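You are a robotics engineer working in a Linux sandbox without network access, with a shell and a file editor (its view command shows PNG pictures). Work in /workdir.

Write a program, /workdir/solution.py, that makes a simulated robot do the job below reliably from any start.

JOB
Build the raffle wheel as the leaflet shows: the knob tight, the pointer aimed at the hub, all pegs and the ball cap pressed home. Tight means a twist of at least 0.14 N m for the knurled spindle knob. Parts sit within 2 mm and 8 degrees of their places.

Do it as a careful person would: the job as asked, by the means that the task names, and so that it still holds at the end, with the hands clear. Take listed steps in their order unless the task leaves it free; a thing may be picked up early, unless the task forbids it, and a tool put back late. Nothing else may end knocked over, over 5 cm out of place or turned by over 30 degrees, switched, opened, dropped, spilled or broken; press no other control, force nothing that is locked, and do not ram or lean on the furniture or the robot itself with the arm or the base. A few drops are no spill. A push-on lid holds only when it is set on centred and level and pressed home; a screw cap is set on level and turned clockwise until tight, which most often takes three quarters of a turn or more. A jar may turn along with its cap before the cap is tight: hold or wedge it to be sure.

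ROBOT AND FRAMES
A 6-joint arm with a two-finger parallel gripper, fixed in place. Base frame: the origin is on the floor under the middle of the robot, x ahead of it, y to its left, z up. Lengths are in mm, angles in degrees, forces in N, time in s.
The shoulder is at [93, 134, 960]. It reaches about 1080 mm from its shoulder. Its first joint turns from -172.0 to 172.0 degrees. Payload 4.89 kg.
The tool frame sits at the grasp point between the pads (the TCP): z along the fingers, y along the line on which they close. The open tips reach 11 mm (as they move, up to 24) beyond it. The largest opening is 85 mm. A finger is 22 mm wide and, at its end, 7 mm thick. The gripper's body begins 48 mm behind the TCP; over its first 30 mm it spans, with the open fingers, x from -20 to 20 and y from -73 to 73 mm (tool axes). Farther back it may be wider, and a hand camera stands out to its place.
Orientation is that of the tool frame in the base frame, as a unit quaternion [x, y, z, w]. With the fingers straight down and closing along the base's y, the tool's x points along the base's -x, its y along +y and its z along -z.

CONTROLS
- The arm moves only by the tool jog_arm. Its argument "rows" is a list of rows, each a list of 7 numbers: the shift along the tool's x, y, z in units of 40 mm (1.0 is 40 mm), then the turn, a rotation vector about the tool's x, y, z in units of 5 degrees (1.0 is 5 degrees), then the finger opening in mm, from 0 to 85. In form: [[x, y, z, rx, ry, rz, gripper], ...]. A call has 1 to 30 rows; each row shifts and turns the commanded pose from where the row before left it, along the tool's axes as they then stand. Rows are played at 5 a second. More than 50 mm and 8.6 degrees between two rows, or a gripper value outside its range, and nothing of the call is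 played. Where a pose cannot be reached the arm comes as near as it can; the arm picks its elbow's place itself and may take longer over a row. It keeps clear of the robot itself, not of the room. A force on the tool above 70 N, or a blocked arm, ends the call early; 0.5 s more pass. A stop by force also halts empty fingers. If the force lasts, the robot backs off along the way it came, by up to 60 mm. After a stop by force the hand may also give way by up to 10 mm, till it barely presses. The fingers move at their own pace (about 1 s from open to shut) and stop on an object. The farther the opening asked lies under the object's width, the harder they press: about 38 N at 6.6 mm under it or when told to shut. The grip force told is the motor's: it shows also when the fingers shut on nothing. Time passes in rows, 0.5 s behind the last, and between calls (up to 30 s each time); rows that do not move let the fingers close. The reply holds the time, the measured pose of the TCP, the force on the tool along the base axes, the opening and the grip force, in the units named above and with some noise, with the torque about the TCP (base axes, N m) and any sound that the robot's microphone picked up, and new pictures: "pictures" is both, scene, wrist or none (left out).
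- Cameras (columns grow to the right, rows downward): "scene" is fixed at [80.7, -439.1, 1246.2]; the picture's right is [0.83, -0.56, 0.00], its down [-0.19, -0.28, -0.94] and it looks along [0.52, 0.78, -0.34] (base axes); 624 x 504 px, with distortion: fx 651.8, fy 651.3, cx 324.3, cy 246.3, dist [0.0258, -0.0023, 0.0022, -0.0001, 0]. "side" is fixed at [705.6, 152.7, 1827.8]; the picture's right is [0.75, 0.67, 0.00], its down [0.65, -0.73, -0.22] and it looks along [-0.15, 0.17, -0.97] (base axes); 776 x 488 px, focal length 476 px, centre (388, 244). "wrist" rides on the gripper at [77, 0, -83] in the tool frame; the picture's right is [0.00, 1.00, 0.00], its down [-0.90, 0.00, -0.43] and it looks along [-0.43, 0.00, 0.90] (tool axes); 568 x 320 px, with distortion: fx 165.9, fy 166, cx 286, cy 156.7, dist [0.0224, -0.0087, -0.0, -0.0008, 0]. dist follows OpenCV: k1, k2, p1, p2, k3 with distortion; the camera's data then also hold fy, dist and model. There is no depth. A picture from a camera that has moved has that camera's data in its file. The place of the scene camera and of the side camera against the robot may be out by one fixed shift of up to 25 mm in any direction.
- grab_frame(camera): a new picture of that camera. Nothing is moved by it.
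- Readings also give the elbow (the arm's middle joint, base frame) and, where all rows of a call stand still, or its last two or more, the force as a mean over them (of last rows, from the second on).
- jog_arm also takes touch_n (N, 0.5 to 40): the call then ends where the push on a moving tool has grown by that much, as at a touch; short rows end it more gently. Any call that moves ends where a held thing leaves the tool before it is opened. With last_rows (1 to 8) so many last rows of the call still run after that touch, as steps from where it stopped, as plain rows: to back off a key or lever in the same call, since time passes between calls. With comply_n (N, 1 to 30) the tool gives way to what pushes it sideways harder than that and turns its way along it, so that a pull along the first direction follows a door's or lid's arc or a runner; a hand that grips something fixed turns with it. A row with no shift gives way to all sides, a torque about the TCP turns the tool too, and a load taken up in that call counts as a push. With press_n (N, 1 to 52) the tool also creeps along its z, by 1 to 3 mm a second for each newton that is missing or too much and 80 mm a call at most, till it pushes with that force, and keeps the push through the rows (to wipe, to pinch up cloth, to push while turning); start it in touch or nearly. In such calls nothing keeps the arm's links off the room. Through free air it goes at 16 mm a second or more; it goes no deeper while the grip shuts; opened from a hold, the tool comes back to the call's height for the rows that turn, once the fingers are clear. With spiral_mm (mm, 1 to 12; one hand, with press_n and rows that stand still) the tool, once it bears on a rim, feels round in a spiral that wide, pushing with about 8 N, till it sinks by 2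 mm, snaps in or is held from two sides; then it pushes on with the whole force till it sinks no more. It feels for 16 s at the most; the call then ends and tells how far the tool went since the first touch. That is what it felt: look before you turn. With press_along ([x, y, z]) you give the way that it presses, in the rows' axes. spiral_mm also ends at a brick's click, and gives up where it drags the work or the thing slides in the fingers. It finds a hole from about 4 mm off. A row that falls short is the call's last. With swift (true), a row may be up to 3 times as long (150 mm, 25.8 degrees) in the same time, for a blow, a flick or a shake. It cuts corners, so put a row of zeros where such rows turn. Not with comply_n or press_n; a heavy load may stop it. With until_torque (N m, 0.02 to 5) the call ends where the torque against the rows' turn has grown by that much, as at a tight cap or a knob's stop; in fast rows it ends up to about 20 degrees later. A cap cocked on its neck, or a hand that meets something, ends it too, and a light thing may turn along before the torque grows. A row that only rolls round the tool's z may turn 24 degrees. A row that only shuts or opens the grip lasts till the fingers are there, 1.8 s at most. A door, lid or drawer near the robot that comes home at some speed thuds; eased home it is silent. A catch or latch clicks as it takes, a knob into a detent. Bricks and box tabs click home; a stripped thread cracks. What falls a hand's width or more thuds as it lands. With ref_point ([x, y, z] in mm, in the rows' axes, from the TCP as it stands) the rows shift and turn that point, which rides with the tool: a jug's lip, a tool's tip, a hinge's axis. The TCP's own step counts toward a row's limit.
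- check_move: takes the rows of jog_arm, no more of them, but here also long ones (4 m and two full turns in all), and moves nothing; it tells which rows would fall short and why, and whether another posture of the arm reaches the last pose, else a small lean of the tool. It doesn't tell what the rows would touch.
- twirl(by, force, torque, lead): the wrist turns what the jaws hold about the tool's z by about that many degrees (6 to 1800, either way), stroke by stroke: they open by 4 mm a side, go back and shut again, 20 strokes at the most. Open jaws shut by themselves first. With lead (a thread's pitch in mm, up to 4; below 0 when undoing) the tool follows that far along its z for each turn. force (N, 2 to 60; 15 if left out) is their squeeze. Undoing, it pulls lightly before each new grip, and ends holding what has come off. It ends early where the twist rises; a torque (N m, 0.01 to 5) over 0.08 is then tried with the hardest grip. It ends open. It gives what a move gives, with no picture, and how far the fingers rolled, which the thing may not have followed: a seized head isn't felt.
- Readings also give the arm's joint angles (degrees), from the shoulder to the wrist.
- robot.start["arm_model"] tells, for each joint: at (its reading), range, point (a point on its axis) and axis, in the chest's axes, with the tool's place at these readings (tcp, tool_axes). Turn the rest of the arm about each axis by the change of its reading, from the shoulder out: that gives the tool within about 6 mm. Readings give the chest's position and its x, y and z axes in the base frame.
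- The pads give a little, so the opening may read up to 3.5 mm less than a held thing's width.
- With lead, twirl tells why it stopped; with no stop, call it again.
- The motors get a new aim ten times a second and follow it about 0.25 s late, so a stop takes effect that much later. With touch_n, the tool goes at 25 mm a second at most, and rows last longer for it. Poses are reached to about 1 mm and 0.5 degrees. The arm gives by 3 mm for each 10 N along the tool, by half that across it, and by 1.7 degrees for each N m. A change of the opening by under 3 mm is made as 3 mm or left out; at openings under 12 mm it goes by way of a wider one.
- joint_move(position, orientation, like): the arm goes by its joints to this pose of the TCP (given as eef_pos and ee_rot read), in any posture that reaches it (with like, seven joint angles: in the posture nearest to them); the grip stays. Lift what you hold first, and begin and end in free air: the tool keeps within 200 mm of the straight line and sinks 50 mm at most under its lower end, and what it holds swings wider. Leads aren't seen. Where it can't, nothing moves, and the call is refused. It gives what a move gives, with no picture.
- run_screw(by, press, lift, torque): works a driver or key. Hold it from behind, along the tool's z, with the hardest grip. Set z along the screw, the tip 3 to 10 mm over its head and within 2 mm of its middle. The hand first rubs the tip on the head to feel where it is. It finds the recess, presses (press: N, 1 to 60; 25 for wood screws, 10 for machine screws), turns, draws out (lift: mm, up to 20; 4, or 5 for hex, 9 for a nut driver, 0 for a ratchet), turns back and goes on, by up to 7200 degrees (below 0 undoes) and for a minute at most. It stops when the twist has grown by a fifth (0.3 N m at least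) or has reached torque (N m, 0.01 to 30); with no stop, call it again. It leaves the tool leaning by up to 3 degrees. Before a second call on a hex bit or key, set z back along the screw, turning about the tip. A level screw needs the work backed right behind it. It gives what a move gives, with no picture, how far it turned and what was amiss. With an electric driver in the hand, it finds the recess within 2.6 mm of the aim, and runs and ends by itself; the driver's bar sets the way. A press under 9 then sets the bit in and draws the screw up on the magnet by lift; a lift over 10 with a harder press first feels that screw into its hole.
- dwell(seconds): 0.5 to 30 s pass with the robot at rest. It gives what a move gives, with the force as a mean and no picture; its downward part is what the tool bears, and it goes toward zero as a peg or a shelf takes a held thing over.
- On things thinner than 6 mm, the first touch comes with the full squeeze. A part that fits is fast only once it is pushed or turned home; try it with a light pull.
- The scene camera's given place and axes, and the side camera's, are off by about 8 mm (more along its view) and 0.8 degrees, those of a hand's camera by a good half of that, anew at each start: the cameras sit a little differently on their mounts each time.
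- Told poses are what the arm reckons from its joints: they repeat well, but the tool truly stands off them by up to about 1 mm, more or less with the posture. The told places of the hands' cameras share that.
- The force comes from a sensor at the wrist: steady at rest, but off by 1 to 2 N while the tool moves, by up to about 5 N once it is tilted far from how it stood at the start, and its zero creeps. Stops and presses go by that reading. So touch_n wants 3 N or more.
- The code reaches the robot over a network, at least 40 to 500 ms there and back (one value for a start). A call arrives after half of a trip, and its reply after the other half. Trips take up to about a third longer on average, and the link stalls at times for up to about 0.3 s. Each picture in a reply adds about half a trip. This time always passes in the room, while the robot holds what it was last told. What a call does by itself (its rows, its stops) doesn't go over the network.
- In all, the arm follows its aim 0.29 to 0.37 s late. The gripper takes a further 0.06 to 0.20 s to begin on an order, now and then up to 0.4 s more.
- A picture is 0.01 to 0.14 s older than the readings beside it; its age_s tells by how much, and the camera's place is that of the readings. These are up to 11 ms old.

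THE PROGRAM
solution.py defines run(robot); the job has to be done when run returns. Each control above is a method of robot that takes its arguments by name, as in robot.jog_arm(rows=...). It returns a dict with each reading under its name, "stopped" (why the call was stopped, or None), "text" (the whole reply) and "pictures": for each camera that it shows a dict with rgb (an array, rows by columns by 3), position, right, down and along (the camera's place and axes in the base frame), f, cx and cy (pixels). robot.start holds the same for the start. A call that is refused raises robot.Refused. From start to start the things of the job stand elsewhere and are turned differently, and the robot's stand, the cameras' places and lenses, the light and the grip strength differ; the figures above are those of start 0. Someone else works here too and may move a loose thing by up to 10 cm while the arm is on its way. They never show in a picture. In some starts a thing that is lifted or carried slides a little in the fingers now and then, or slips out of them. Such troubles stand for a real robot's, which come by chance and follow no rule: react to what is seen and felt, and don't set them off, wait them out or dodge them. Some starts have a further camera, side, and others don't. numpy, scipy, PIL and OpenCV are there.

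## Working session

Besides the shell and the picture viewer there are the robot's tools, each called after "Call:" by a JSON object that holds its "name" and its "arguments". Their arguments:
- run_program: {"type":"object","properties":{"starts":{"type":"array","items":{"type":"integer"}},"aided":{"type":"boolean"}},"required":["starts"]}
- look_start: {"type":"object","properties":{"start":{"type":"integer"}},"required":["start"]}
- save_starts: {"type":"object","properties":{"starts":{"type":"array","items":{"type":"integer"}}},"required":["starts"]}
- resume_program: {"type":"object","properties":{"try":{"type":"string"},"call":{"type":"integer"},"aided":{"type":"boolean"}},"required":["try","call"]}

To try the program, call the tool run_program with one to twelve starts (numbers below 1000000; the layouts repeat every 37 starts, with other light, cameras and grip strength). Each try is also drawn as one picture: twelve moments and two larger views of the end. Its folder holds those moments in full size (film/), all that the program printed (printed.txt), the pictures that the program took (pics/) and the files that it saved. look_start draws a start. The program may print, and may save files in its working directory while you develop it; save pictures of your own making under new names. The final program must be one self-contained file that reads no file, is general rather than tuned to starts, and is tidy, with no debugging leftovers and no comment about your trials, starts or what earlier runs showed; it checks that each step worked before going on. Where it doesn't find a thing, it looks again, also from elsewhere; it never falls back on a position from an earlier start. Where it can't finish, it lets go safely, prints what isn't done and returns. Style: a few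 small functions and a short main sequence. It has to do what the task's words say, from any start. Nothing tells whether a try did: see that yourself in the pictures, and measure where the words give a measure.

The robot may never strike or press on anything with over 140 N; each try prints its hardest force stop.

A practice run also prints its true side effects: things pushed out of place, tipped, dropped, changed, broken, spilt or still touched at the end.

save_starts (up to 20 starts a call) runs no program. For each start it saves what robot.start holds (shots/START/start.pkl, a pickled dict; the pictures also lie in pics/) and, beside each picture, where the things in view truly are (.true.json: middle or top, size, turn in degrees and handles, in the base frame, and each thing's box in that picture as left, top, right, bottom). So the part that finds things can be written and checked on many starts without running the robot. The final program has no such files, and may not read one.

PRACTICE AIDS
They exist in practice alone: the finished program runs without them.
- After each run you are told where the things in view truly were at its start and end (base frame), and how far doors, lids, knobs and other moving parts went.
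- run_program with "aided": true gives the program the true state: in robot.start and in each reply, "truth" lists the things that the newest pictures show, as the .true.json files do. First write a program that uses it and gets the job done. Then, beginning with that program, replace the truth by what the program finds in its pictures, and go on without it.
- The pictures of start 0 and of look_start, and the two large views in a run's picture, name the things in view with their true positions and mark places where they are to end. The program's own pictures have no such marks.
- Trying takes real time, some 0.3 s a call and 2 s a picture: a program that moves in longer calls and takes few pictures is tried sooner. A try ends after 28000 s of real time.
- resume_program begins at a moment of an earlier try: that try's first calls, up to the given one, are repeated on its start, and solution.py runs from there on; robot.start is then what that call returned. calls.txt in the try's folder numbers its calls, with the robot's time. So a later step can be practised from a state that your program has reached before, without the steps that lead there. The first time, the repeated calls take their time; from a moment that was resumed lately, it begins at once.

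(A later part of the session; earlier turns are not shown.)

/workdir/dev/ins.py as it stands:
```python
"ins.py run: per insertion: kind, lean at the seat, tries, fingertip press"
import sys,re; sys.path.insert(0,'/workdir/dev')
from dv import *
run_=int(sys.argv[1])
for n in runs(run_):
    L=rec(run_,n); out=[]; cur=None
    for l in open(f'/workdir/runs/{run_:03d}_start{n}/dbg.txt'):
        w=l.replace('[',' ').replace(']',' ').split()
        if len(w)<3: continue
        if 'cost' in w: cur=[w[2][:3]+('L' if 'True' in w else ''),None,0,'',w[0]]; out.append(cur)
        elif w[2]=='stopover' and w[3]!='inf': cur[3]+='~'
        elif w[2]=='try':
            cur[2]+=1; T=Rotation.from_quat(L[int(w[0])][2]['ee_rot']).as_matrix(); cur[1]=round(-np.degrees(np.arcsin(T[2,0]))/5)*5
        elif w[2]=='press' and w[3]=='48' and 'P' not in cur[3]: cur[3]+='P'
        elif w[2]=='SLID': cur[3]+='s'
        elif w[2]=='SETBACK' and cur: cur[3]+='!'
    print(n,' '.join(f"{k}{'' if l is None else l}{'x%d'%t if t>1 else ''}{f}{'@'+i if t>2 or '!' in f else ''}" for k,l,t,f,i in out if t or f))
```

Call:
{"name": "run_program", "arguments": {"starts": [202,203,208,225,229,230,231,232,233,234,236,252], "aided": true}}

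```text
start 202: the program ran to its end; ended at 1910 s after 1152 calls; force stops 0; side effects: none; picture: runs/024_start202/film.png
truly, at the start (base frame, mm): raffle wheel base middle [563.0, 179.0, 790.0], turned -49.0 degrees; brass thrust collar middle [772.0, -199.0, 755.0], turned -74.0 degrees; number wheel middle [267.0, 413.0, 766.0], turned -39.0 degrees; blue fibre washer middle [541.0, -79.0, 752.0], turned -150.0 degrees; green pillar middle [809.0, -245.0, 765.0], turned -9.0 degrees; brass pointer middle [736.0, -131.0, 755.0], turned 27.0 degrees; knurled spindle knob middle [666.0, -48.0, 760.0], turned 166.0 degrees; wheel peg middle [691.0, -2.0, 756.0], turned -44.0 degrees; wheel peg middle [761.0, 30.0, 772.0], turned -45.0 degrees; wheel peg middle [739.0, -19.0, 756.0], turned -130.0 degrees; wheel peg middle [795.0, -72.0, 756.0], turned 26.0 degrees; wheel peg middle [761.0, 95.0, 772.0], turned -45.0 degrees; wheel peg middle [793.0, 62.0, 772.0], turned -45.0 degrees; wheel peg middle [826.0, 30.0, 772.0], turned -45.0 degrees; wheel peg middle [888.0, -57.0, 756.0], turned -86.0 degrees; wheel peg middle [793.0, 127.0, 772.0], turned -45.0 degrees
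truly, at the end (base frame, mm): raffle wheel base middle [563.0, 179.0, 790.0], turned -49.0 degrees; brass thrust collar middle [546.0, 198.0, 776.0], turned -34.0 degrees; number wheel middle [547.0, 199.0, 797.0], turned -79.0 degrees; blue fibre washer middle [547.0, 198.0, 815.0], turned -138.0 degrees; green pillar middle [644.0, 85.0, 786.0], turned -49.0 degrees; brass pointer middle [638.0, 94.0, 806.0], turned -49.0 degrees; knurled spindle knob middle [546.0, 198.0, 829.0], turned 180.0 degrees; wheel peg middle [465.0, 253.0, 801.0], turned 58.0 degrees; wheel peg middle [492.0, 117.0, 801.0], turned -4.0 degrees; wheel peg middle [590.0, 111.0, 801.0], turned -95.0 degrees; wheel peg middle [459.0, 155.0, 801.0], turned 113.0 degrees; wheel peg middle [449.0, 205.0, 802.0], turned -19.0 degrees; wheel peg middle [540.0, 101.0, 801.0], turned 26.0 degrees; wheel peg middle [553.0, 296.0, 801.0], turned 41.0 degrees; wheel peg middle [601.0, 280.0, 801.0], turned -33.0 degrees; wheel peg middle [635.0, 242.0, 801.0], turned -19.0 degrees
Setback: the knob did not come along
Setback: stopped in row 13: the held thing left the tool; the commanded pose is now the measured one
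Setback: the peg is not where it was
Setback: the peg did not go home
The raffle wheel is built.
cpu 234

start 203: the program ran to its end; ended at 1376 s after 853 calls; force stops 0; side effects: none; picture: runs/024_start203/film.png
truly, at the start (base frame, mm): raffle wheel base middle [391.0, 471.0, 790.0], turned 0.0 degrees; brass thrust collar middle [472.0, 307.0, 755.0], turned -6.0 degrees; number wheel middle [2.0, 450.0, 766.0], turned -59.0 degrees; blue fibre washer middle [881.0, 473.0, 752.0], turned 91.0 degrees; green pillar middle [590.0, 370.0, 765.0], turned 64.0 degrees; brass pointer middle [752.0, 397.0, 755.0], turned 180.0 degrees; knurled spindle knob middle [691.0, 337.0, 760.0], turned 64.0 degrees; wheel peg middle [621.0, 509.0, 772.0], turned 0.0 degrees; wheel peg middle [586.0, 319.0, 756.0], turned -176.0 degrees; wheel peg middle [674.0, 434.0, 756.0], turned -104.0 degrees; wheel peg middle [797.0, 457.0, 756.0], turned 112.0 degrees; wheel peg middle [582.0, 553.0, 756.0], turned 23.0 degrees; wheel peg middle [667.0, 555.0, 772.0], turned 0.0 degrees; wheel peg middle [713.0, 555.0, 772.0], turned 0.0 degrees; wheel peg middle [759.0, 555.0, 772.0], turned 0.0 degrees; wheel peg middle [590.0, 588.0, 756.0], turned -94.0 degrees
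truly, at the end (base frame, mm): raffle wheel base middle [391.0, 471.0, 790.0], turned 0.0 degrees; brass thrust collar middle [365.0, 471.0, 776.0], turned 24.0 degrees; number wheel middle [366.0, 472.0, 797.0], turned -63.0 degrees; blue fibre washer middle [366.0, 471.0, 815.0], turned -143.0 degrees; green pillar middle [516.0, 470.0, 786.0], turned 89.0 degrees; brass pointer middle [504.0, 470.0, 806.0], turned -1.0 degrees; knurled spindle knob middle [366.0, 471.0, 829.0], turned 80.0 degrees; wheel peg middle [395.0, 565.0, 801.0], turned 12.0 degrees; wheel peg middle [270.0, 450.0, 801.0], turned 176.0 degrees; wheel peg middle [459.0, 442.0, 801.0], turned -49.0 degrees; wheel peg middle [272.0, 501.0, 801.0], turned 132.0 degrees; wheel peg middle [293.0, 405.0, 801.0], turned -63.0 degrees; wheel peg middle [438.0, 538.0, 801.0], turned 27.0 degrees; wheel peg middle [299.0, 544.0, 801.0], turned 58.0 degrees; wheel peg middle [387.0, 376.0, 801.0], turned 42.0 degrees; wheel peg middle [344.0, 567.0, 800.0], turned 29.0 degrees
The raffle wheel is built.
cpu 138

start 208: the program ran to its end; ended at 1305 s after 847 calls; force stops 0; side effects: none; picture: runs/024_start208/film.png
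truly, at the start (base frame, mm): raffle wheel base middle [400.0, 440.0, 790.0], turned 0.0 degrees; brass thrust collar middle [734.0, 321.0, 755.0], turned -49.0 degrees; number wheel middle [58.0, 410.0, 766.0], turned 25.0 degrees; blue fibre washer middle [559.0, 269.0, 752.0], turned 91.0 degrees; green pillar middle [836.0, 527.0, 765.0], turned -39.0 degrees; brass pointer middle [652.0, 315.0, 755.0], turned -24.0 degrees; knurled spindle knob middle [674.0, 245.0, 760.0], turned 35.0 degrees; wheel peg middle [691.0, 392.0, 756.0], turned -2.0 degrees; wheel peg middle [667.0, 459.0, 772.0], turned 0.0 degrees; wheel peg middle [713.0, 459.0, 772.0], turned 0.0 degrees; wheel peg middle [746.0, 378.0, 756.0], turned 174.0 degrees; wheel peg middle [621.0, 505.0, 772.0], turned 0.0 degrees; wheel peg middle [667.0, 505.0, 772.0], turned 0.0 degrees; wheel peg middle [713.0, 505.0, 772.0], turned 0.0 degrees; wheel peg middle [759.0, 505.0, 772.0], turned 0.0 degrees; wheel peg middle [621.0, 551.0, 772.0], turned 0.0 degrees
truly, at the end (base frame, mm): raffle wheel base middle [400.0, 440.0, 790.0], turned 0.0 degrees; brass thrust collar middle [375.0, 440.0, 776.0], turned -5.0 degrees; number wheel middle [376.0, 440.0, 797.0], turned 29.0 degrees; blue fibre washer middle [375.0, 440.0, 815.0], turned 106.0 degrees; green pillar middle [525.0, 439.0, 786.0], turned 0.0 degrees; brass pointer middle [514.0, 440.0, 806.0], turned 0.0 degrees; knurled spindle knob middle [375.0, 440.0, 829.0], turned 99.0 degrees; wheel peg middle [305.0, 372.0, 802.0], turned -51.0 degrees; wheel peg middle [446.0, 508.0, 801.0], turned -1.0 degrees; wheel peg middle [443.0, 369.0, 802.0], turned -16.0 degrees; wheel peg middle [281.0, 467.0, 801.0], turned -166.0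 degrees; wheel peg middle [470.0, 413.0, 801.0], turned -16.0 degrees; wheel peg middle [308.0, 510.0, 801.0], turned -31.0 degrees; wheel peg middle [281.0, 416.0, 801.0], turned -15.0 degrees; wheel peg middle [352.0, 535.0, 801.0], turned -16.0 degrees; wheel peg middle [471.0, 463.0, 801.0], turned -16.0 degrees
Setback: the knob is not where it was
The raffle wheel is built.
cpu 131

start 225: the program ran to its end; ended at 1402 s after 888 calls; force stops 0; side effects: none; picture: runs/024_start225/film.png
truly, at the start (base frame, mm): raffle wheel base middle [600.0, -490.0, 790.0], turned 180.0 degrees; brass thrust collar middle [455.0, -300.0, 755.0], turned 136.0 degrees; number wheel middle [900.0, -418.0, 766.0], turned 171.0 degrees; blue fibre washer middle [597.0, -289.0, 752.0], turned -162.0 degrees; green pillar middle [713.0, -329.0, 765.0], turned 0.0 degrees; brass pointer middle [344.0, -324.0, 755.0], turned -35.0 degrees; knurled spindle knob middle [266.0, -350.0, 760.0], turned -137.0 degrees; wheel peg middle [398.0, -473.0, 756.0], turned -18.0 degrees; wheel peg middle [333.0, -509.0, 772.0], turned -180.0 degrees; wheel peg middle [287.0, -509.0, 772.0], turned -180.0 degrees; wheel peg middle [251.0, -414.0, 756.0], turned -31.0 degrees; wheel peg middle [379.0, -555.0, 772.0], turned -180.0 degrees; wheel peg middle [333.0, -555.0, 772.0], turned -180.0 degrees; wheel peg middle [287.0, -555.0, 772.0], turned -180.0 degrees; wheel peg middle [241.0, -555.0, 772.0], turned -180.0 degrees; wheel peg middle [420.0, -580.0, 756.0], turned -95.0 degrees
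truly, at the end (base frame, mm): raffle wheel base middle [600.0, -490.0, 790.0], turned -180.0 degrees; brass thrust collar middle [625.0, -490.0, 776.0], turned 149.0 degrees; number wheel middle [625.0, -490.0, 797.0], turned 152.0 degrees; blue fibre washer middle [625.0, -490.0, 815.0], turned -174.0 degrees; green pillar middle [475.0, -490.0, 786.0], turned 0.0 degrees; brass pointer middle [487.0, -489.0, 806.0], turned 180.0 degrees; knurled spindle knob middle [625.0, -490.0, 829.0], turned -154.0 degrees; wheel peg middle [596.0, -396.0, 801.0], turned -169.0 degrees; wheel peg middle [647.0, -394.0, 801.0], turned -149.0 degrees; wheel peg middle [696.0, -557.0, 801.0], turned -179.0 degrees; wheel peg middle [531.0, -518.0, 801.0], turned 92.0 degrees; wheel peg middle [529.0, -467.0, 801.0], turned -164.0 degrees; wheel peg middle [720.0, -512.0, 801.0], turned -178.0 degrees; wheel peg middle [602.0, -585.0, 801.0], turned -178.0 degrees; wheel peg middle [718.0, -461.0, 801.0], turned -163.0 degrees; wheel peg middle [553.0, -423.0, 801.0], turned 83.0 degrees
Setback: the collar is not where it was
Setback: the peg is not where it was
The raffle wheel is built.
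cpu 159

start 229: the program ran to its end; ended at 1675 s after 788 calls; force stops 0; side effects: none; picture: runs/024_start229/film.png
truly, at the start (base frame, mm): raffle wheel base middle [400.0, 440.0, 790.0], turned 0.0 degrees; brass thrust collar middle [686.0, 352.0, 755.0], turned 76.0 degrees; number wheel middle [97.0, 398.0, 766.0], turned 9.0 degrees; blue fibre washer middle [433.0, 240.0, 752.0], turned -167.0 degrees; green pillar middle [830.0, 426.0, 765.0], turned -180.0 degrees; brass pointer middle [616.0, 354.0, 755.0], turned 25.0 degrees; knurled spindle knob middle [629.0, 276.0, 760.0], turned 66.0 degrees; wheel peg middle [587.0, 454.0, 756.0], turned 93.0 degrees; wheel peg middle [667.0, 459.0, 772.0], turned 0.0 degrees; wheel peg middle [613.0, 412.0, 756.0], turned -178.0 degrees; wheel peg middle [777.0, 391.0, 756.0], turned -112.0 degrees; wheel peg middle [621.0, 505.0, 772.0], turned 0.0 degrees; wheel peg middle [667.0, 505.0, 772.0], turned 0.0 degrees; wheel peg middle [713.0, 505.0, 772.0], turned 0.0 degrees; wheel peg middle [834.0, 480.0, 756.0], turned -15.0 degrees; wheel peg middle [589.0, 544.0, 756.0], turned -51.0 degrees
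truly, at the end (base frame, mm): raffle wheel base middle [400.0, 440.0, 790.0], turned 0.0 degrees; brass thrust collar middle [376.0, 440.0, 776.0], turned 121.0 degrees; number wheel middle [376.0, 440.0, 797.0], turned 1.0 degrees; blue fibre washer middle [376.0, 440.0, 815.0], turned -89.0 degrees; green pillar middle [525.0, 440.0, 786.0], turned -180.0 degrees; brass pointer middle [514.0, 440.0, 806.0], turned 1.0 degrees; knurled spindle knob middle [375.0, 440.0, 829.0], turned 83.0 degrees; wheel peg middle [352.0, 345.0, 801.0], turned -76.0 degrees; wheel peg middle [471.0, 417.0, 801.0], turned -14.0 degrees; wheel peg middle [305.0, 508.0, 800.0], turned 167.0 degrees; wheel peg middle [403.0, 346.0, 801.0], turned -75.0 degrees; wheel peg middle [399.0, 535.0, 801.0], turned -14.0 degrees; wheel peg middle [444.0, 511.0, 802.0], turned -14.0 degrees; wheel peg middle [470.0, 467.0, 801.0], turned -44.0 degrees; wheel peg middle [308.0, 369.0, 801.0], turned -29.0 degrees; wheel peg middle [282.0, 413.0, 800.0], turned -133.0 degrees
Setback: the pictures of the wheel do not agree
Setback: there was no room to grip the peg
The raffle wheel is built.
cpu 236

start 230: the program ran to its end; ended at 1608 s after 930 calls; force stops 0; side effects: none; picture: runs/024_start230/film.png
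truly, at the start (base frame, mm): raffle wheel base middle [388.0, 371.0, 790.0], turned 98.0 degrees; brass thrust collar middle [802.0, 397.0, 755.0], turned 153.0 degrees; number wheel middle [82.0, 386.0, 766.0], turned -95.0 degrees; blue fibre washer middle [611.0, 399.0, 752.0], turned -96.0 degrees; green pillar middle [821.0, 474.0, 765.0], turned 155.0 degrees; brass pointer middle [714.0, 347.0, 755.0], turned -19.0 degrees; knurled spindle knob middle [708.0, 258.0, 760.0], turned -132.0 degrees; wheel peg middle [571.0, 469.0, 756.0], turned -105.0 degrees; wheel peg middle [651.0, 367.0, 756.0], turned 85.0 degrees; wheel peg middle [713.0, 459.0, 772.0], turned 0.0 degrees; wheel peg middle [759.0, 459.0, 772.0], turned 0.0 degrees; wheel peg middle [621.0, 505.0, 772.0], turned 0.0 degrees; wheel peg middle [667.0, 505.0, 772.0], turned 0.0 degrees; wheel peg middle [713.0, 505.0, 772.0], turned 0.0 degrees; wheel peg middle [759.0, 505.0, 772.0], turned 0.0 degrees; wheel peg middle [591.0, 552.0, 756.0], turned 157.0 degrees
truly, at the end (base frame, mm): raffle wheel base middle [388.0, 371.0, 790.0], turned 98.0 degrees; brass thrust collar middle [392.0, 346.0, 776.0], turned -159.0 degrees; number wheel middle [392.0, 346.0, 797.0], turned -116.0 degrees; blue fibre washer middle [392.0, 346.0, 815.0], turned -19.0 degrees; green pillar middle [370.0, 495.0, 786.0], turned 98.0 degrees; brass pointer middle [372.0, 483.0, 806.0], turned 98.0 degrees; knurled spindle knob middle [392.0, 346.0, 829.0], turned -89.0 degrees; wheel peg middle [328.0, 272.0, 801.0], turned -72.0 degrees; wheel peg middle [489.0, 328.0, 801.0], turned 66.0 degrees; wheel peg middle [456.0, 420.0, 801.0], turned -11.0 degrees; wheel peg middle [467.0, 282.0, 801.0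], turned -25.0 degrees; wheel peg middle [410.0, 442.0, 801.0], turned -26.0 degrees; wheel peg middle [318.0, 410.0, 801.0], turned -25.0 degrees; wheel peg middle [485.0, 378.0, 801.0], turned -11.0 degrees; wheel peg middle [360.0, 438.0, 801.0], turned -45.0 degrees; wheel peg middle [296.0, 364.0, 801.0], turned -129.0 degrees
Setback: there was no room to grip the peg
The raffle wheel is built.
cpu 219

start 231: the program ran to its end; ended at 1536 s after 764 calls; force stops 0; side effects: none; picture: runs/024_start231/film.png
truly, at the start (base frame, mm): raffle wheel base middle [450.0, 490.0, 790.0], turned 0.0 degrees; brass thrust collar middle [790.0, 387.0, 755.0], turned 116.0 degrees; number wheel middle [111.0, 457.0, 766.0], turned 13.0 degrees; blue fibre washer middle [876.0, 545.0, 752.0], turned 80.0 degrees; green pillar middle [726.0, 394.0, 765.0], turned 19.0 degrees; brass pointer middle [702.0, 332.0, 755.0], turned -166.0 degrees; knurled spindle knob middle [777.0, 293.0, 760.0], turned 116.0 degrees; wheel peg middle [649.0, 415.0, 756.0], turned -150.0 degrees; wheel peg middle [710.0, 445.0, 756.0], turned -130.0 degrees; wheel peg middle [796.0, 461.0, 756.0], turned 48.0 degrees; wheel peg middle [941.0, 564.0, 756.0], turned 119.0 degrees; wheel peg middle [671.0, 555.0, 772.0], turned 0.0 degrees; wheel peg middle [717.0, 555.0, 772.0], turned 0.0 degrees; wheel peg middle [763.0, 555.0, 772.0], turned 0.0 degrees; wheel peg middle [882.0, 478.0, 756.0], turned 91.0 degrees; wheel peg middle [671.0, 601.0, 772.0], turned 0.0 degrees
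truly, at the end (base frame, mm): raffle wheel base middle [450.0, 490.0, 790.0], turned 0.0 degrees; brass thrust collar middle [425.0, 490.0, 776.0], turned 165.0 degrees; number wheel middle [425.0, 490.0, 797.0], turned 29.0 degrees; blue fibre washer middle [425.0, 490.0, 815.0], turned 150.0 degrees; green pillar middle [575.0, 490.0, 786.0], turned 0.0 degrees; brass pointer middle [564.0, 489.0, 806.0], turned 0.0 degrees; knurled spindle knob middle [425.0, 490.0, 829.0], turned 159.0 degrees; wheel peg middle [330.0, 465.0, 801.0], turned 166.0 degrees; wheel peg middle [399.0, 396.0, 801.0], turned -1.0 degrees; wheel peg middle [355.0, 421.0, 801.0], turned -31.0 degrees; wheel peg middle [520.0, 514.0, 801.0], turned -104.0 degrees; wheel peg middle [451.0, 584.0, 802.0], turned 30.0 degrees; wheel peg middle [449.0, 395.0, 801.0], turned -1.0 degrees; wheel peg middle [356.0, 560.0, 801.0], turned 59.0 degrees; wheel peg middle [494.0, 420.0, 801.0], turned 14.0 degrees; wheel peg middle [400.0, 585.0, 801.0], turned 30.0 degrees
Setback: stopped in row 6: the held thing left the tool; the commanded pose is now the measured one
The raffle wheel is built.
cpu 124

start 232: the program ran to its end; ended at 1389 s after 861 calls; force stops 0; side effects: none; picture: runs/024_start232/film.png
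truly, at the start (base frame, mm): raffle wheel base middle [380.0, 485.0, 790.0], turned -1.0 degrees; brass thrust collar middle [598.0, 383.0, 755.0], turned -89.0 degrees; number wheel middle [69.0, 450.0, 766.0], turned -11.0 degrees; blue fibre washer middle [850.0, 572.0, 752.0], turned -2.0 degrees; green pillar middle [441.0, 324.0, 765.0], turned -151.0 degrees; brass pointer middle [721.0, 367.0, 755.0], turned 12.0 degrees; knurled spindle knob middle [795.0, 387.0, 760.0], turned -129.0 degrees; wheel peg middle [600.0, 473.0, 756.0], turned -158.0 degrees; wheel peg middle [568.0, 343.0, 756.0], turned 173.0 degrees; wheel peg middle [676.0, 423.0, 756.0], turned 147.0 degrees; wheel peg middle [719.0, 453.0, 756.0], turned -97.0 degrees; wheel peg middle [621.0, 555.0, 772.0], turned 0.0 degrees; wheel peg middle [667.0, 555.0, 772.0], turned 0.0 degrees; wheel peg middle [713.0, 555.0, 772.0], turned 0.0 degrees; wheel peg middle [841.0, 499.0, 756.0], turned 170.0 degrees; wheel peg middle [621.0, 601.0, 772.0], turned 0.0 degrees
truly, at the end (base frame, mm): raffle wheel base middle [380.0, 486.0, 790.0], turned -1.0 degrees; brass thrust collar middle [355.0, 486.0, 776.0], turned -35.0 degrees; number wheel middle [355.0, 486.0, 797.0], turned -32.0 degrees; blue fibre washer middle [355.0, 486.0, 815.0], turned 1.0 degrees; green pillar middle [505.0, 484.0, 786.0], turned -90.0 degrees; brass pointer middle [493.0, 484.0, 806.0], turned -1.0 degrees; knurled spindle knob middle [355.0, 486.0, 829.0], turned -26.0 degrees; wheel peg middle [261.0, 514.0, 801.0], turned -170.0 degrees; wheel peg middle [332.0, 581.0, 801.0], turned 163.0 degrees; wheel peg middle [260.0, 463.0, 801.0], turned 158.0 degrees; wheel peg middle [378.0, 391.0, 801.0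], turned -47.0 degrees; wheel peg middle [383.0, 580.0, 801.0], turned 13.0 degrees; wheel peg middle [327.0, 392.0, 801.0], turned -2.0 degrees; wheel peg middle [422.0, 415.0, 801.0], turned -32.0 degrees; wheel peg middle [450.0, 509.0, 801.0], turned 106.0 degrees; wheel peg middle [426.0, 553.0, 801.0], turned -2.0 degrees
The raffle wheel is built.
cpu 107

start 233: the program ran to its end; ended at 1502 s after 933 calls; force stops 0; side effects: none; picture: runs/024_start233/film.png
truly, at the start (base frame, mm): raffle wheel base middle [506.0, 435.0, 790.0], turned -1.0 degrees; brass thrust collar middle [615.0, 242.0, 755.0], turned 4.0 degrees; number wheel middle [163.0, 407.0, 766.0], turned -58.0 degrees; blue fibre washer middle [554.0, 257.0, 752.0], turned -66.0 degrees; green pillar middle [697.0, 408.0, 765.0], turned 15.0 degrees; brass pointer middle [868.0, 389.0, 755.0], turned 122.0 degrees; knurled spindle knob middle [854.0, 246.0, 760.0], turned -61.0 degrees; wheel peg middle [765.0, 374.0, 756.0], turned 174.0 degrees; wheel peg middle [767.0, 459.0, 772.0], turned 0.0 degrees; wheel peg middle [794.0, 300.0, 756.0], turned -2.0 degrees; wheel peg middle [996.0, 386.0, 756.0], turned -34.0 degrees; wheel peg middle [721.0, 505.0, 772.0], turned 0.0 degrees; wheel peg middle [767.0, 505.0, 772.0], turned 0.0 degrees; wheel peg middle [813.0, 505.0, 772.0], turned 0.0 degrees; wheel peg middle [954.0, 485.0, 756.0], turned 42.0 degrees; wheel peg middle [721.0, 551.0, 772.0], turned 0.0 degrees
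truly, at the end (base frame, mm): raffle wheel base middle [505.0, 435.0, 790.0], turned -1.0 degrees; brass thrust collar middle [480.0, 436.0, 776.0], turned 49.0 degrees; number wheel middle [480.0, 436.0, 797.0], turned -91.0 degrees; blue fibre washer middle [480.0, 436.0, 815.0], turned 37.0 degrees; green pillar middle [630.0, 432.0, 786.0], turned -1.0 degrees; brass pointer middle [618.0, 433.0, 806.0], turned -1.0 degrees; knurled spindle knob middle [480.0, 436.0, 829.0], turned -66.0 degrees; wheel peg middle [574.0, 408.0, 801.0], turned 86.0 degrees; wheel peg middle [386.0, 463.0, 801.0], turned 0.0 degrees; wheel peg middle [385.0, 412.0, 801.0], turned -67.0 degrees; wheel peg middle [453.0, 341.0, 801.0], turned -64.0 degrees; wheel peg middle [576.0, 459.0, 801.0], turned -47.0 degrees; wheel peg middle [457.0, 531.0, 801.0], turned -1.0 degrees; wheel peg middle [551.0, 503.0, 801.0], turned -2.0 degrees; wheel peg middle [504.0, 340.0, 801.0], turned -31.0 degrees; wheel peg middle [548.0, 365.0, 801.0], turned -31.0 degrees
The raffle wheel is built.
cpu 112

start 234: the program ran to its end; ended at 3849 s after 1825 calls; force stops 0; side effects: none; picture: runs/024_start234/film.png
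truly, at the start (base frame, mm): raffle wheel base middle [450.0, 490.0, 790.0], turned 0.0 degrees; brass thrust collar middle [696.0, 315.0, 755.0], turned -49.0 degrees; number wheel middle [86.0, 451.0, 766.0], turned 4.0 degrees; blue fibre washer middle [878.0, 427.0, 752.0], turned -122.0 degrees; green pillar middle [481.0, 302.0, 765.0], turned 23.0 degrees; brass pointer middle [731.0, 425.0, 755.0], turned 32.0 degrees; knurled spindle knob middle [841.0, 319.0, 760.0], turned -108.0 degrees; wheel peg middle [648.0, 452.0, 756.0], turned 119.0 degrees; wheel peg middle [653.0, 392.0, 756.0], turned 19.0 degrees; wheel peg middle [763.0, 509.0, 772.0], turned 0.0 degrees; wheel peg middle [790.0, 427.0, 756.0], turned -180.0 degrees; wheel peg middle [631.0, 518.0, 756.0], turned -101.0 degrees; wheel peg middle [717.0, 555.0, 772.0], turned 0.0 degrees; wheel peg middle [763.0, 555.0, 772.0], turned 0.0 degrees; wheel peg middle [902.0, 510.0, 756.0], turned 170.0 degrees; wheel peg middle [633.0, 586.0, 756.0], turned 162.0 degrees
truly, at the end (base frame, mm): raffle wheel base middle [446.0, 483.0, 790.0], turned 1.0 degrees; brass thrust collar middle [422.0, 483.0, 776.0], turned -2.0 degrees; number wheel middle [422.0, 483.0, 797.0], turned -29.0 degrees; blue fibre washer middle [422.0, 483.0, 815.0], turned -153.0 degrees; green pillar middle [481.0, 302.0, 765.0], turned 23.0 degrees; brass pointer middle [731.0, 425.0, 755.0], turned 32.0 degrees; knurled spindle knob middle [421.0, 482.0, 829.0], turned -49.0 degrees; wheel peg middle [328.0, 455.0, 801.0], turned 167.0 degrees; wheel peg middle [399.0, 387.0, 801.0], turned -64.0 degrees; wheel peg middle [394.0, 577.0, 801.0], turned 17.0 degrees; wheel peg middle [445.0, 578.0, 801.0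], turned 180.0 degrees; wheel peg middle [326.0, 506.0, 800.0], turned -118.0 degrees; wheel peg middle [449.0, 389.0, 801.0], turned -14.0 degrees; wheel peg middle [493.0, 415.0, 801.0], turned -44.0 degrees; wheel peg middle [351.0, 550.0, 801.0], turned 167.0 degrees; wheel peg middle [354.0, 413.0, 805.0], turned 142.0 degrees
Setback: the peg is not where it was
Setback: the peg did not snap home
Setback: the peg is not in the fingers
Setback: no peg was found
Setback: no peg was found
Setback: no peg was found
Setback: no peg was found
Setback: the peg did not snap home
Setback: no peg was found
Not done: peg, pillar, pointer, cap
cpu 923

start 236: the program ran to its end; ended at 1596 s after 827 calls; force stops 0; side effects: none; picture: runs/024_start236/film.png
truly, at the start (base frame, mm): raffle wheel base middle [400.0, 440.0, 790.0], turned 0.0 degrees; brass thrust collar middle [622.0, 257.0, 755.0], turned -150.0 degrees; number wheel middle [84.0, 383.0, 766.0], turned 15.0 degrees; blue fibre washer middle [882.0, 521.0, 752.0], turned 10.0 degrees; green pillar middle [552.0, 265.0, 765.0], turned -140.0 degrees; brass pointer middle [770.0, 361.0, 755.0], turned 10.0 degrees; knurled spindle knob middle [663.0, 349.0, 760.0], turned -131.0 degrees; wheel peg middle [592.0, 406.0, 756.0], turned 166.0 degrees; wheel peg middle [670.0, 407.0, 756.0], turned -165.0 degrees; wheel peg middle [713.0, 459.0, 772.0], turned 0.0 degrees; wheel peg middle [852.0, 442.0, 756.0], turned -180.0 degrees; wheel peg middle [621.0, 505.0, 772.0], turned 0.0 degrees; wheel peg middle [667.0, 505.0, 772.0], turned 0.0 degrees; wheel peg middle [713.0, 505.0, 772.0], turned 0.0 degrees; wheel peg middle [805.0, 439.0, 756.0], turned -58.0 degrees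; wheel peg middle [621.0, 551.0, 772.0], turned 0.0 degrees
truly, at the end (base frame, mm): raffle wheel base middle [400.0, 440.0, 790.0], turned 0.0 degrees; brass thrust collar middle [375.0, 440.0, 776.0], turned -107.0 degrees; number wheel middle [375.0, 440.0, 797.0], turned -4.0 degrees; blue fibre washer middle [375.0, 440.0, 815.0], turned -12.0 degrees; green pillar middle [525.0, 440.0, 786.0], turned -91.0 degrees; brass pointer middle [513.0, 440.0, 806.0], turned 0.0 degrees; knurled spindle knob middle [375.0, 440.0, 829.0], turned -112.0 degrees; wheel peg middle [356.0, 536.0, 801.0], turned 147.0 degrees; wheel peg middle [301.0, 376.0, 801.0], turned 174.0 degrees; wheel peg middle [343.0, 348.0, 801.0], turned 41.0 degrees; wheel peg middle [279.0, 421.0, 801.0], turned 172.0 degrees; wheel peg middle [439.0, 366.0, 801.0], turned -5.0 degrees; wheel peg middle [282.0, 472.0, 801.0], turned 42.0 degrees; wheel peg middle [394.0, 344.0, 801.0], turned 41.0 degrees; wheel peg middle [468.0, 408.0, 802.0], turned -47.0 degrees; wheel peg middle [471.0, 459.0, 801.0], turned 12.0 degrees
The raffle wheel is built.
cpu 106

start 252: the program ran to its end; ended at 1489 s after 857 calls; force stops 0; side effects: none; picture: runs/024_start252/film.png
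truly, at the start (base frame, mm): raffle wheel base middle [350.0, 540.0, 790.0], turned 0.0 degrees; brass thrust collar middle [829.0, 395.0, 755.0], turned -120.0 degrees; number wheel middle [-22.0, 547.0, 766.0], turned -90.0 degrees; blue fibre washer middle [558.0, 471.0, 752.0], turned -42.0 degrees; green pillar middle [563.0, 377.0, 765.0], turned -143.0 degrees; brass pointer middle [692.0, 481.0, 755.0], turned 98.0 degrees; knurled spindle knob middle [745.0, 489.0, 760.0], turned 2.0 degrees; wheel peg middle [571.0, 559.0, 772.0], turned 0.0 degrees; wheel peg middle [617.0, 559.0, 772.0], turned 0.0 degrees; wheel peg middle [663.0, 559.0, 772.0], turned 0.0 degrees; wheel peg middle [618.0, 436.0, 756.0], turned 75.0 degrees; wheel peg middle [532.0, 591.0, 756.0], turned 14.0 degrees; wheel peg middle [617.0, 605.0, 772.0], turned 0.0 degrees; wheel peg middle [663.0, 605.0, 772.0], turned 0.0 degrees; wheel peg middle [709.0, 605.0, 772.0], turned 0.0 degrees; wheel peg middle [534.0, 623.0, 756.0], turned 124.0 degrees
truly, at the end (base frame, mm): raffle wheel base middle [350.0, 540.0, 790.0], turned 0.0 degrees; brass thrust collar middle [325.0, 540.0, 776.0], turned -84.0 degrees; number wheel middle [326.0, 540.0, 797.0], turned -93.0 degrees; blue fibre washer middle [326.0, 540.0, 815.0], turned -19.0 degrees; green pillar middle [476.0, 539.0, 786.0], turned -90.0 degrees; brass pointer middle [464.0, 540.0, 806.0], turned 0.0 degrees; knurled spindle knob middle [325.0, 540.0, 829.0], turned 63.0 degrees; wheel peg middle [356.0, 633.0, 801.0], turned 13.0 degrees; wheel peg middle [421.0, 560.0, 801.0], turned -4.0 degrees; wheel peg middle [260.0, 613.0, 801.0], turned 57.0 degrees; wheel peg middle [230.0, 520.0, 800.0], turned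 150.0 degrees; wheel peg middle [419.0, 509.0, 801.0], turned -63.0 degrees; wheel peg middle [295.0, 447.0, 801.0], turned 42.0 degrees; wheel peg middle [399.0, 605.0, 801.0], turned 42.0 degrees; wheel peg middle [345.0, 444.0, 801.0], turned 26.0 degrees; wheel peg middle [252.0, 475.0, 801.0], turned 176.0 degrees
Setback: there was no room to grip the peg
The raffle wheel is built.
cpu 251
```

```bash
cd /workdir && cp -r src dev/src_024 && grep -n "SETBACK" runs/024_start234/dbg.txt && python dev/ins.py 024 2>&1 | tail -30
```

```text
239:[392 879] SETBACK the peg is not where it was
294:[485 1030] SETBACK the peg did not snap home
501:[787 1599] SETBACK the peg is not in the fingers
652:[1104 2225] SETBACK no peg was found
684:[1230 2528] SETBACK no peg was found
727:[1417 2997] SETBACK no peg was found
767:[1580 3385] SETBACK no peg was found
845:[1704 3567] SETBACK the peg did not snap home
873:[1822 3843] SETBACK no peg was found
202 col5s whe0 was0 kno!@142 kno0 pegL-60 pegL~ pegL~!@262 pegL-60x2 pegL-60x2 pegL-60x2 pegL~!@443 pegL-45x4@485 peg-30 peg-30x10!@591 peg-30x4@794 peg-30 peg-30x2 peg-30x2 peg-30 peg-30 pil0 poi0 cap-15x4@1081
203 col0 whe0 was-15 kno0 pegL~ pegL-45 pegL35 pegL-60x9P@236 pegL60x2sP pegL~ pegL-60 pegL-60P peg-30 peg-30x3@570 peg-30 peg-30x2 peg-30x2 peg-30 pil0 poi0 cap-15
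208 col0 whe0 was0 kno!@142 kno0 pegL-60x3@216 pegL~ pegL-60 peg-30x4@316 peg-30x2 peg-30x3@437 peg-30 peg-30 peg-30x2 peg-30 peg-30x2 peg-30P peg-30 pil-10x2s poi0 cap-15x2
225 col!@73 col0 whe-15 was0 kno0 pegL~ pegL~ pegL-60x2P pegL-60x2 pegL!@342 pegL-45 peg-30 peg-30x2 peg-30 peg-30x2 peg-30x2 peg-30 peg-30x3@639 peg-30 peg-30 pil0 poi0x2 cap-15x4@814
229 col0 whe0 was0 kno0 pegL-60 pegL-60x2P pegL~ pegL~ pegL-60x3@312 pegL-60P peg-30 peg-30 peg-30 peg-30 peg-30 peg-30x2 peg-30 pegL!@630 pegL60P pil0 poi0 cap-15
230 col0 whe0 was0 kno0 pegL~ pegL35 pegL60x2P peg-30 peg-30x2 peg-30x2 peg-30x3@388 peg-30 peg-30x6@477 peg-30x4@591 peg-30x3@667 peg-30 pegL!@755 pegL-45P pil0 poi0 cap-15
231 col0 whe0s was-30 kno0 pegL~ pegL60 pegL-60 pegL-60 pegL~ pegL~ pegL-45 pegL-45 pegL-60 peg-30x2 peg-30x3@416 peg-30x4@474 peg-30 peg-30 peg-30 pil0 poi!@658 poi0 cap-15
232 col0 whe0 was-30 kno0 pegL~ pegL-45 pegL~ pegL-60x2 pegL-60x4@281 pegL-60x3@358 pegL-45 peg-30x2 peg-30 peg-30x2 peg-30x2 peg-30 peg-30 peg-30x4@674 pil0x4@748 poi0 cap-15
233 col0 whe0 was0 kno0 pegL-60x3@174 pegL~ pegL-60 pegL~ pegL-60 pegL-45x3@317 peg-30 peg-30x2 peg-30P peg-30 peg-30 peg-30x5@562 peg-30x5@654 peg-30x6@747 pil-15 poi0 cap-15
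234 col0 whe0 was-15 kno0 pegL~ pegL~ pegL~ pegL-60x4@202 pegL~ pegL~ pegL-60 pegL-45 pegL-45 pegL!@390 pegL-45P!@432 pegL-60x3@556 pegL-60x2P peg-30x3@674 peg-30x2 pegL~!@779 peg-30 peg-30x5@987 peg-30!!!!@1075 peg-30x3P!!@1620
236 col0 whe0 was-30 kno0 pegL~ pegL~ pegL-60x2 pegL60 pegL-45x2 pegL-60 pegL-60 peg-30x5@392 peg-30 peg-30x3@515 peg-30x4@575 peg-30 peg-30x2 peg-30 pil0 poi0 cap-15
252 col0 whe0 was0 kno0 pegL~ pegL-60P pegL~ pegL-60x3@232 pegL-60x3@292 peg-30x3@352 peg-30 peg-30 peg-30x2 peg-30x2 peg-30 peg-30 peg-30 pegL!@652 pegL~ pegL-45 pil0x3s@743 poi0x2 cap-15
```

View /workdir/runs/024_start234/film.png

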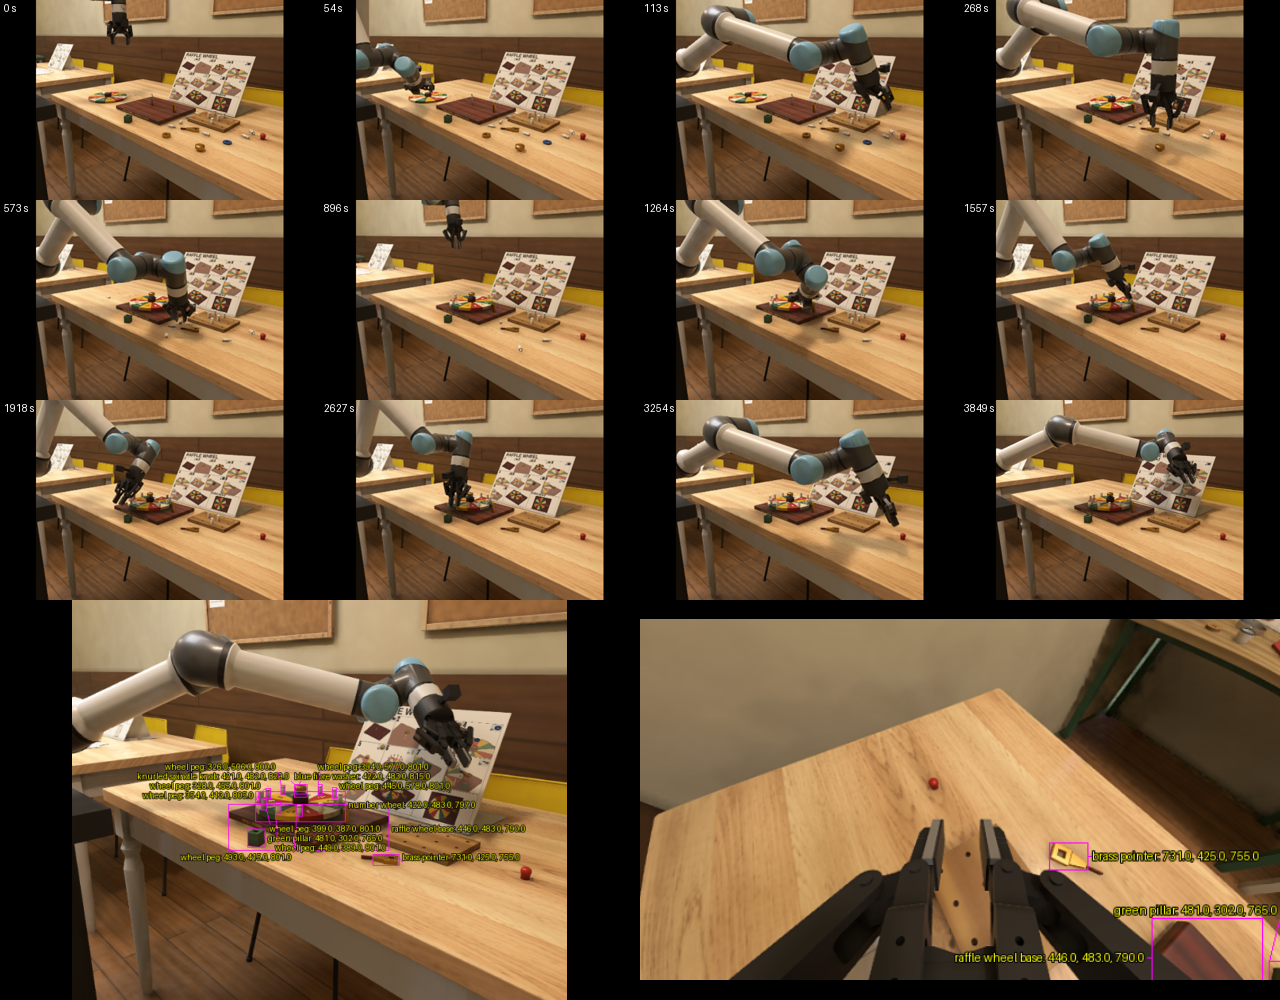

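```bash
cd /workdir && sed -n 250,312p runs/024_start234/dbg.txt | cut -c1-200; echo ...; sed -n 768,873p runs/024_start234/dbg.txt | grep -v hunt | cut -c1-200
```

```text
[432 936] peg 3 [0.81 0.7  0.63 0.21]
[432 936] peg [644.85 453.02 756.31] True cost 137.75
[435 963]   refresh peg 0.68 [ 1.41 -1.06 -0.  ] [1.03 0.   0.  ]
[437 965]   refresh peg 0.73 [-0.96  0.9  -0.04] [-1.  0. -0.]
[439 970]   touched -1.05 -0.04
[439 970]   refresh peg 0.74 [-1.53  1.63  0.  ] [-0.31  0.    0.  ]
[440 972]   grip 11.6 [-0.8, -0.9, -0.7] [ 1.93 -1.54 -1.21]
[442 973]   in hand 0.14 0.47 1.08 [-0.63  0.   -0.59] -0.0
[444 979]   in hand 0.18 0.34 0.84 [0.5  0.   0.45] 0.0
[444 979]   refresh wheel 0.78 [-0.15  0.46  0.06] [-0.05  0.18 -0.15]
[447 982]   in hand 0.1 0.2 2.3 [ 1.46 -0.    1.11] 0.0
[447 982]   refresh wheel 0.74 [ 0.13  0.2  -0.04] [-0.01  0.36  0.03]
[450 987]    aimed [-0.11  0.03  9.96]
[451 988]    press 8 8.02 0.4 
[452 989]    press 8 5.92 0.2 
[453 990]    press 8 4.02 0.7 
[454 991]    press 8 2.02 2.2 
[455 992]    press 8 0.92 4.5 
[456 993]    press 8 0.42 5.6 
[457 994]    press 8 -0.38 7.9 
[458 995]    press 8 -0.68 9.4 
[459 996]    press 22 -2.08 2.8 
[460 998]    press 22 -3.18 7.0 
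[461 999]    press 22 -5.38 7.6 
[461 999]    try -0.66 0.27 True [ 0.31  0.8  -5.1 ] [0.1, -1.0, 17.2]
[466 1009]    press 8 7.41 0.3 
[467 1010]    press 8 5.21 0.1 
[468 1011]    press 8 3.21 0.1 
[469 1012]    press 8 0.91 0.7 
[470 1013]    press 8 -0.09 3.0 
[471 1014]    press 8 -0.39 6.7 
[472 1015]    press 8 -0.39 7.5 
[473 1016]    press 8 -0.69 9.4 
[474 1018]    press 48 -1.39 5.8 
[475 1019]    press 48 -2.39 7.9 
[476 1020]    press 48 -2.89 13.9 
[477 1021]    press 48 -3.09 20.7 
[478 1022]    press 48 -3.29 24.7 
[479 1023]    press 48 -3.69 30.1 
[480 1024]    press 48 -3.99 37.4 
[481 1025]    press 48 -4.19 43.4 
[482 1026]    press 48 -4.19 45.5 
[483 1028]    press 48 -4.19 47.9 
[484 1029]    press 48 -4.29 50.6 
[485 1030] SETBACK the peg did not snap home
[503 1054] base [0.58 0.58]
[509 1069] base [0.41 0.42]
[509 1069] wheel [0.66]
[509 1069] rack [0.69]
[525 1094] standing wheel [0.09 0.09 0.1  0.12 0.13 0.16 0.2  0.4  0.59 0.62 0.67 0.72]
[525 1094] perched [0.12 0.12 0.16 0.16 0.16 0.17 0.18 0.46]
[525 1094] standing rack [-0.23 -0.22 -0.21 -0.2  -0.2  -0.2  -0.18  0.67  0.7   0.75  0.76  0.79]
[525 1094] pointer 1 [0.69 0.39 0.3 ]
[525 1094] pillar 1 [0.57]
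[531 1115]  examine pillar 0.57 [481.   301.82 765.31] [(0, 1.0), (0.89, 1.0), (0.64, 0.0)]
[531 1115] cap 1 [0.73]
[531 1115] peg 3 [0.89 0.76 0.31 0.31 0.28]
[537 1136]  examine peg 0.31 [471.29 295.55 756.31] [(0, -0.0), (0.36, -0.0)]
[543 1152]  examine peg 0.31 [729.77 615.43 756.31] [(0, -0.0)]
[550 1167]  examine peg 0.28 [779.23 614.65 756.31] [(0, 0.0)]
[550 1167] comb [0.49 0.46 0.45 0.44]
[556 1211]  examine peg 0.46 [437.5  506.15 801.1 ] [(0.55, 0.0)]
[556 1211] peg [432.48 500.2  801.1 ] True cost inf
...
[1598 3411] base [0.61]
[1604 3426] base [0.56]
[1604 3426] wheel [0.65]
[1604 3426] rack [0.9]
[1620 3450] standing wheel [0.5  0.52 0.59 0.6  0.61 0.64 0.66 0.66 0.67 0.68 0.7  0.73]
[1620 3450] perched [0.56]
[1620 3450] standing rack [-0.27 -0.25 -0.25 -0.23 -0.23 -0.22 -0.22 -0.22 -0.22 -0.21 -0.21 -0.18]
[1620 3450] pointer 1 [0.77 0.29 0.22]
[1620 3450] pillar 1 [0.66]
[1620 3450] cap 1 [0.69]
[1620 3450] peg [348.48 414.12 806.18] False cost 25.97
[1622 3466]   refresh peg 0.55 [-0.47  2.01 -0.  ] [ 0.  0. -0.]
[1624 3468]   refresh peg 0.56 [ 0.28 -0.13 -0.  ] [-0.  0.  0.]
[1627 3474]   grip 12.0 [-0.9, -2.1, 0.5] [0.17 0.04 1.14]
[1629 3476]   in hand 0.23 0.29 0.76 [-0.45 -0.   -0.37] -0.0
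[1631 3478]   in hand 0.21 0.21 0.17 [ 0.15 -0.    0.02] 0.0
[1631 3478]   refresh wheel 0.69 [ 0.62 -0.51  0.11] [ 0.02  0.01 -0.38]
[1634 3482]   in hand 0.28 0.27 0.88 [-0.53  0.   -0.43] -0.0
[1634 3482]   refresh wheel 0.71 [ 0.12 -0.19  0.01] [0.22 0.09 0.35]
[1637 3486]    aimed [ 0.63  0.43 10.47]
[1638 3487]    press 8 8.34 -0.1 
[1639 3488]    press 8 6.44 0.0 
[1640 3489]    press 8 4.64 0.4 
[1641 3490]    press 8 4.14 5.8 
[1642 3492]    press 8 3.84 8.8 
[1642 3492]    try 0.27 0.79 False [0.57 0.03 3.89] [-2.3, -2.9, 8.6]
[1644 3493]   in hand 0.22 0.29 0.87 [-0.49 -0.   -0.46] 0.0
[1646 3496]   in hand 0.28 0.27 2.47 [-1.42  0.   -1.27] 0.0
[1646 3496]   refresh wheel 0.71 [-0.21  0.03  0.11] [-0.01 -0.03 -0.63]
[1649 3500]   in hand 0.26 0.27 0.85 [-0.5  -0.   -0.43] 0.0
[1649 3500]   refresh wheel 0.7 [ 0.26 -0.28  0.19] [0.12 0.1  0.23]
[1652 3504]    aimed [-0.3   0.84  8.76]
[1653 3505]    press 8 6.74 -0.5 
[1654 3506]    press 8 4.94 0.2 
[1655 3507]    press 8 2.84 2.5 
[1656 3508]    press 8 2.64 5.8 
[1657 3509]    press 8 2.44 8.6 
[1657 3509]    try -1.15 0.68 False [0.4  0.36 2.48] [-2.2, -2.8, 8.6]
[1659 3511]   in hand 0.22 0.4 1.03 [-0.54  0.   -0.6 ] 0.0
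[1661 3514]   in hand 0.24 0.26 2.54 [-1.46 -0.   -1.3 ] 0.0
[1661 3514]   refresh wheel 0.71 [-0.37  0.31 -0.07] [-0.07  0.04 -0.08]
[1664 3518]   in hand 0.25 0.28 0.99 [-0.53  0.   -0.56] 0.0
[1664 3518]   refresh wheel 0.69 [ 0.48 -0.25  0.2 ] [0.07 0.03 0.27]
[1667 3522]    aimed [ 0.32 -0.06 10.73]
[1668 3523]    press 8 7.71 0.0 
[1669 3524]    press 8 5.71 0.8 
[1670 3525]    press 8 3.81 0.8 
[1671 3526]    press 8 3.01 3.7 
[1672 3527]    press 8 2.61 7.9 
[1673 3528]    press 8 1.11 5.5 
[1674 3529]    press 8 0.61 7.8 
[1675 3530]    press 8 0.21 11.2 
[1676 3532]    press 22 -1.19 1.8 
[1677 3533]    press 22 -2.79 3.7 
[1678 3534]    press 22 -2.99 8.0 
[1679 3535]    press 22 -4.29 14.0 
[1680 3536]    press 22 -5.89 16.2 
[1680 3536]    try 0.12 -0.37 True [ 1.47  0.07 -5.84] [-3.2, -3.9, 27.2]
[1685 3546]    press 8 8.4 -0.3 
[1686 3547]    press 8 5.2 -0.2 
[1687 3548]    press 8 3.1 -0.1 
[1688 3549]    press 8 1.3 0.2 
[1689 3550]    press 8 -0.6 2.1 
[1690 3551]    press 8 -0.8 5.0 
[1691 3552]    press 8 -1.0 7.2 
[1692 3553]    press 8 -1.1 9.9 
[1693 3554]    press 48 -1.4 4.8 
[1694 3556]    press 48 -1.8 9.6 
[1695 3557]    press 48 -2.1 16.7 
[1696 3558]    press 48 -2.3 21.8 
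[1697 3559]    press 48 -2.7 27.2 
[1698 3560]    press 48 -2.9 32.0 
[1699 3561]    press 48 -3.2 40.0 
[1700 3562]    press 48 -3.5 44.6 
[1701 3563]    press 48 -3.9 44.9 
[1702 3564]    press 48 -3.9 47.5 
[1703 3565]    press 48 -4.0 50.2 
[1704 3567] SETBACK the peg did not snap home
[1722 3592] base [0.64]
[1728 3606] base [0.41 0.41]
[1728 3606] wheel [0.64]
[1728 3606] rack [0.73]
[1744 3631] standing wheel [0.46 0.52 0.52 0.56 0.63 0.64 0.66 0.69 0.7  0.7  0.72 0.78]
[1744 3631] perched [0.3]
[1744 3631] standing rack [-0.27 -0.26 -0.26 -0.25 -0.25 -0.25 -0.23 -0.22 -0.22 -0.2  -0.2  -0.2 ]
[1744 3631] pointer 1 [0.72 0.41 0.28]
[1744 3631] pillar 1 [0.67]
[1744 3631] cap 1 [0.64]
[1744 3631] peg 1 [0.39]
[1744 3631] comb [0.49 0.48 0.45 0.43]
[1750 3676]  examine peg 0.49 [401.07 681.07 776.72] [(0.46, 0.0)]
[1756 3689]  examine peg 0.48 [432.41 499.67 801.59] [(0.39, -0.0)]
[1774 3732]  examine peg 0.87 [332.74 171.64 756.31] [(0, 0.0)]
[1780 3743]  examine peg 0.69 [301.88 173.25 756.31] [(0, -0.0)]
[1786 3756]  examine peg 0.47 [494.18 292.38 756.31] [(0, 0.0), (0.37, 0.0)]
[1796 3779]  examine peg 0.78 [462.08 173.26 756.31] [(0, 0.0)]
[1802 3790]  examine peg 0.67 [479.51 130.17 756.31] [(0, 0.0)]
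[1812 3810]  examine peg 0.5 [490.61 187.3  756.31] [(0, -0.0)]
[1822 3843] SETBACK no peg was found
```

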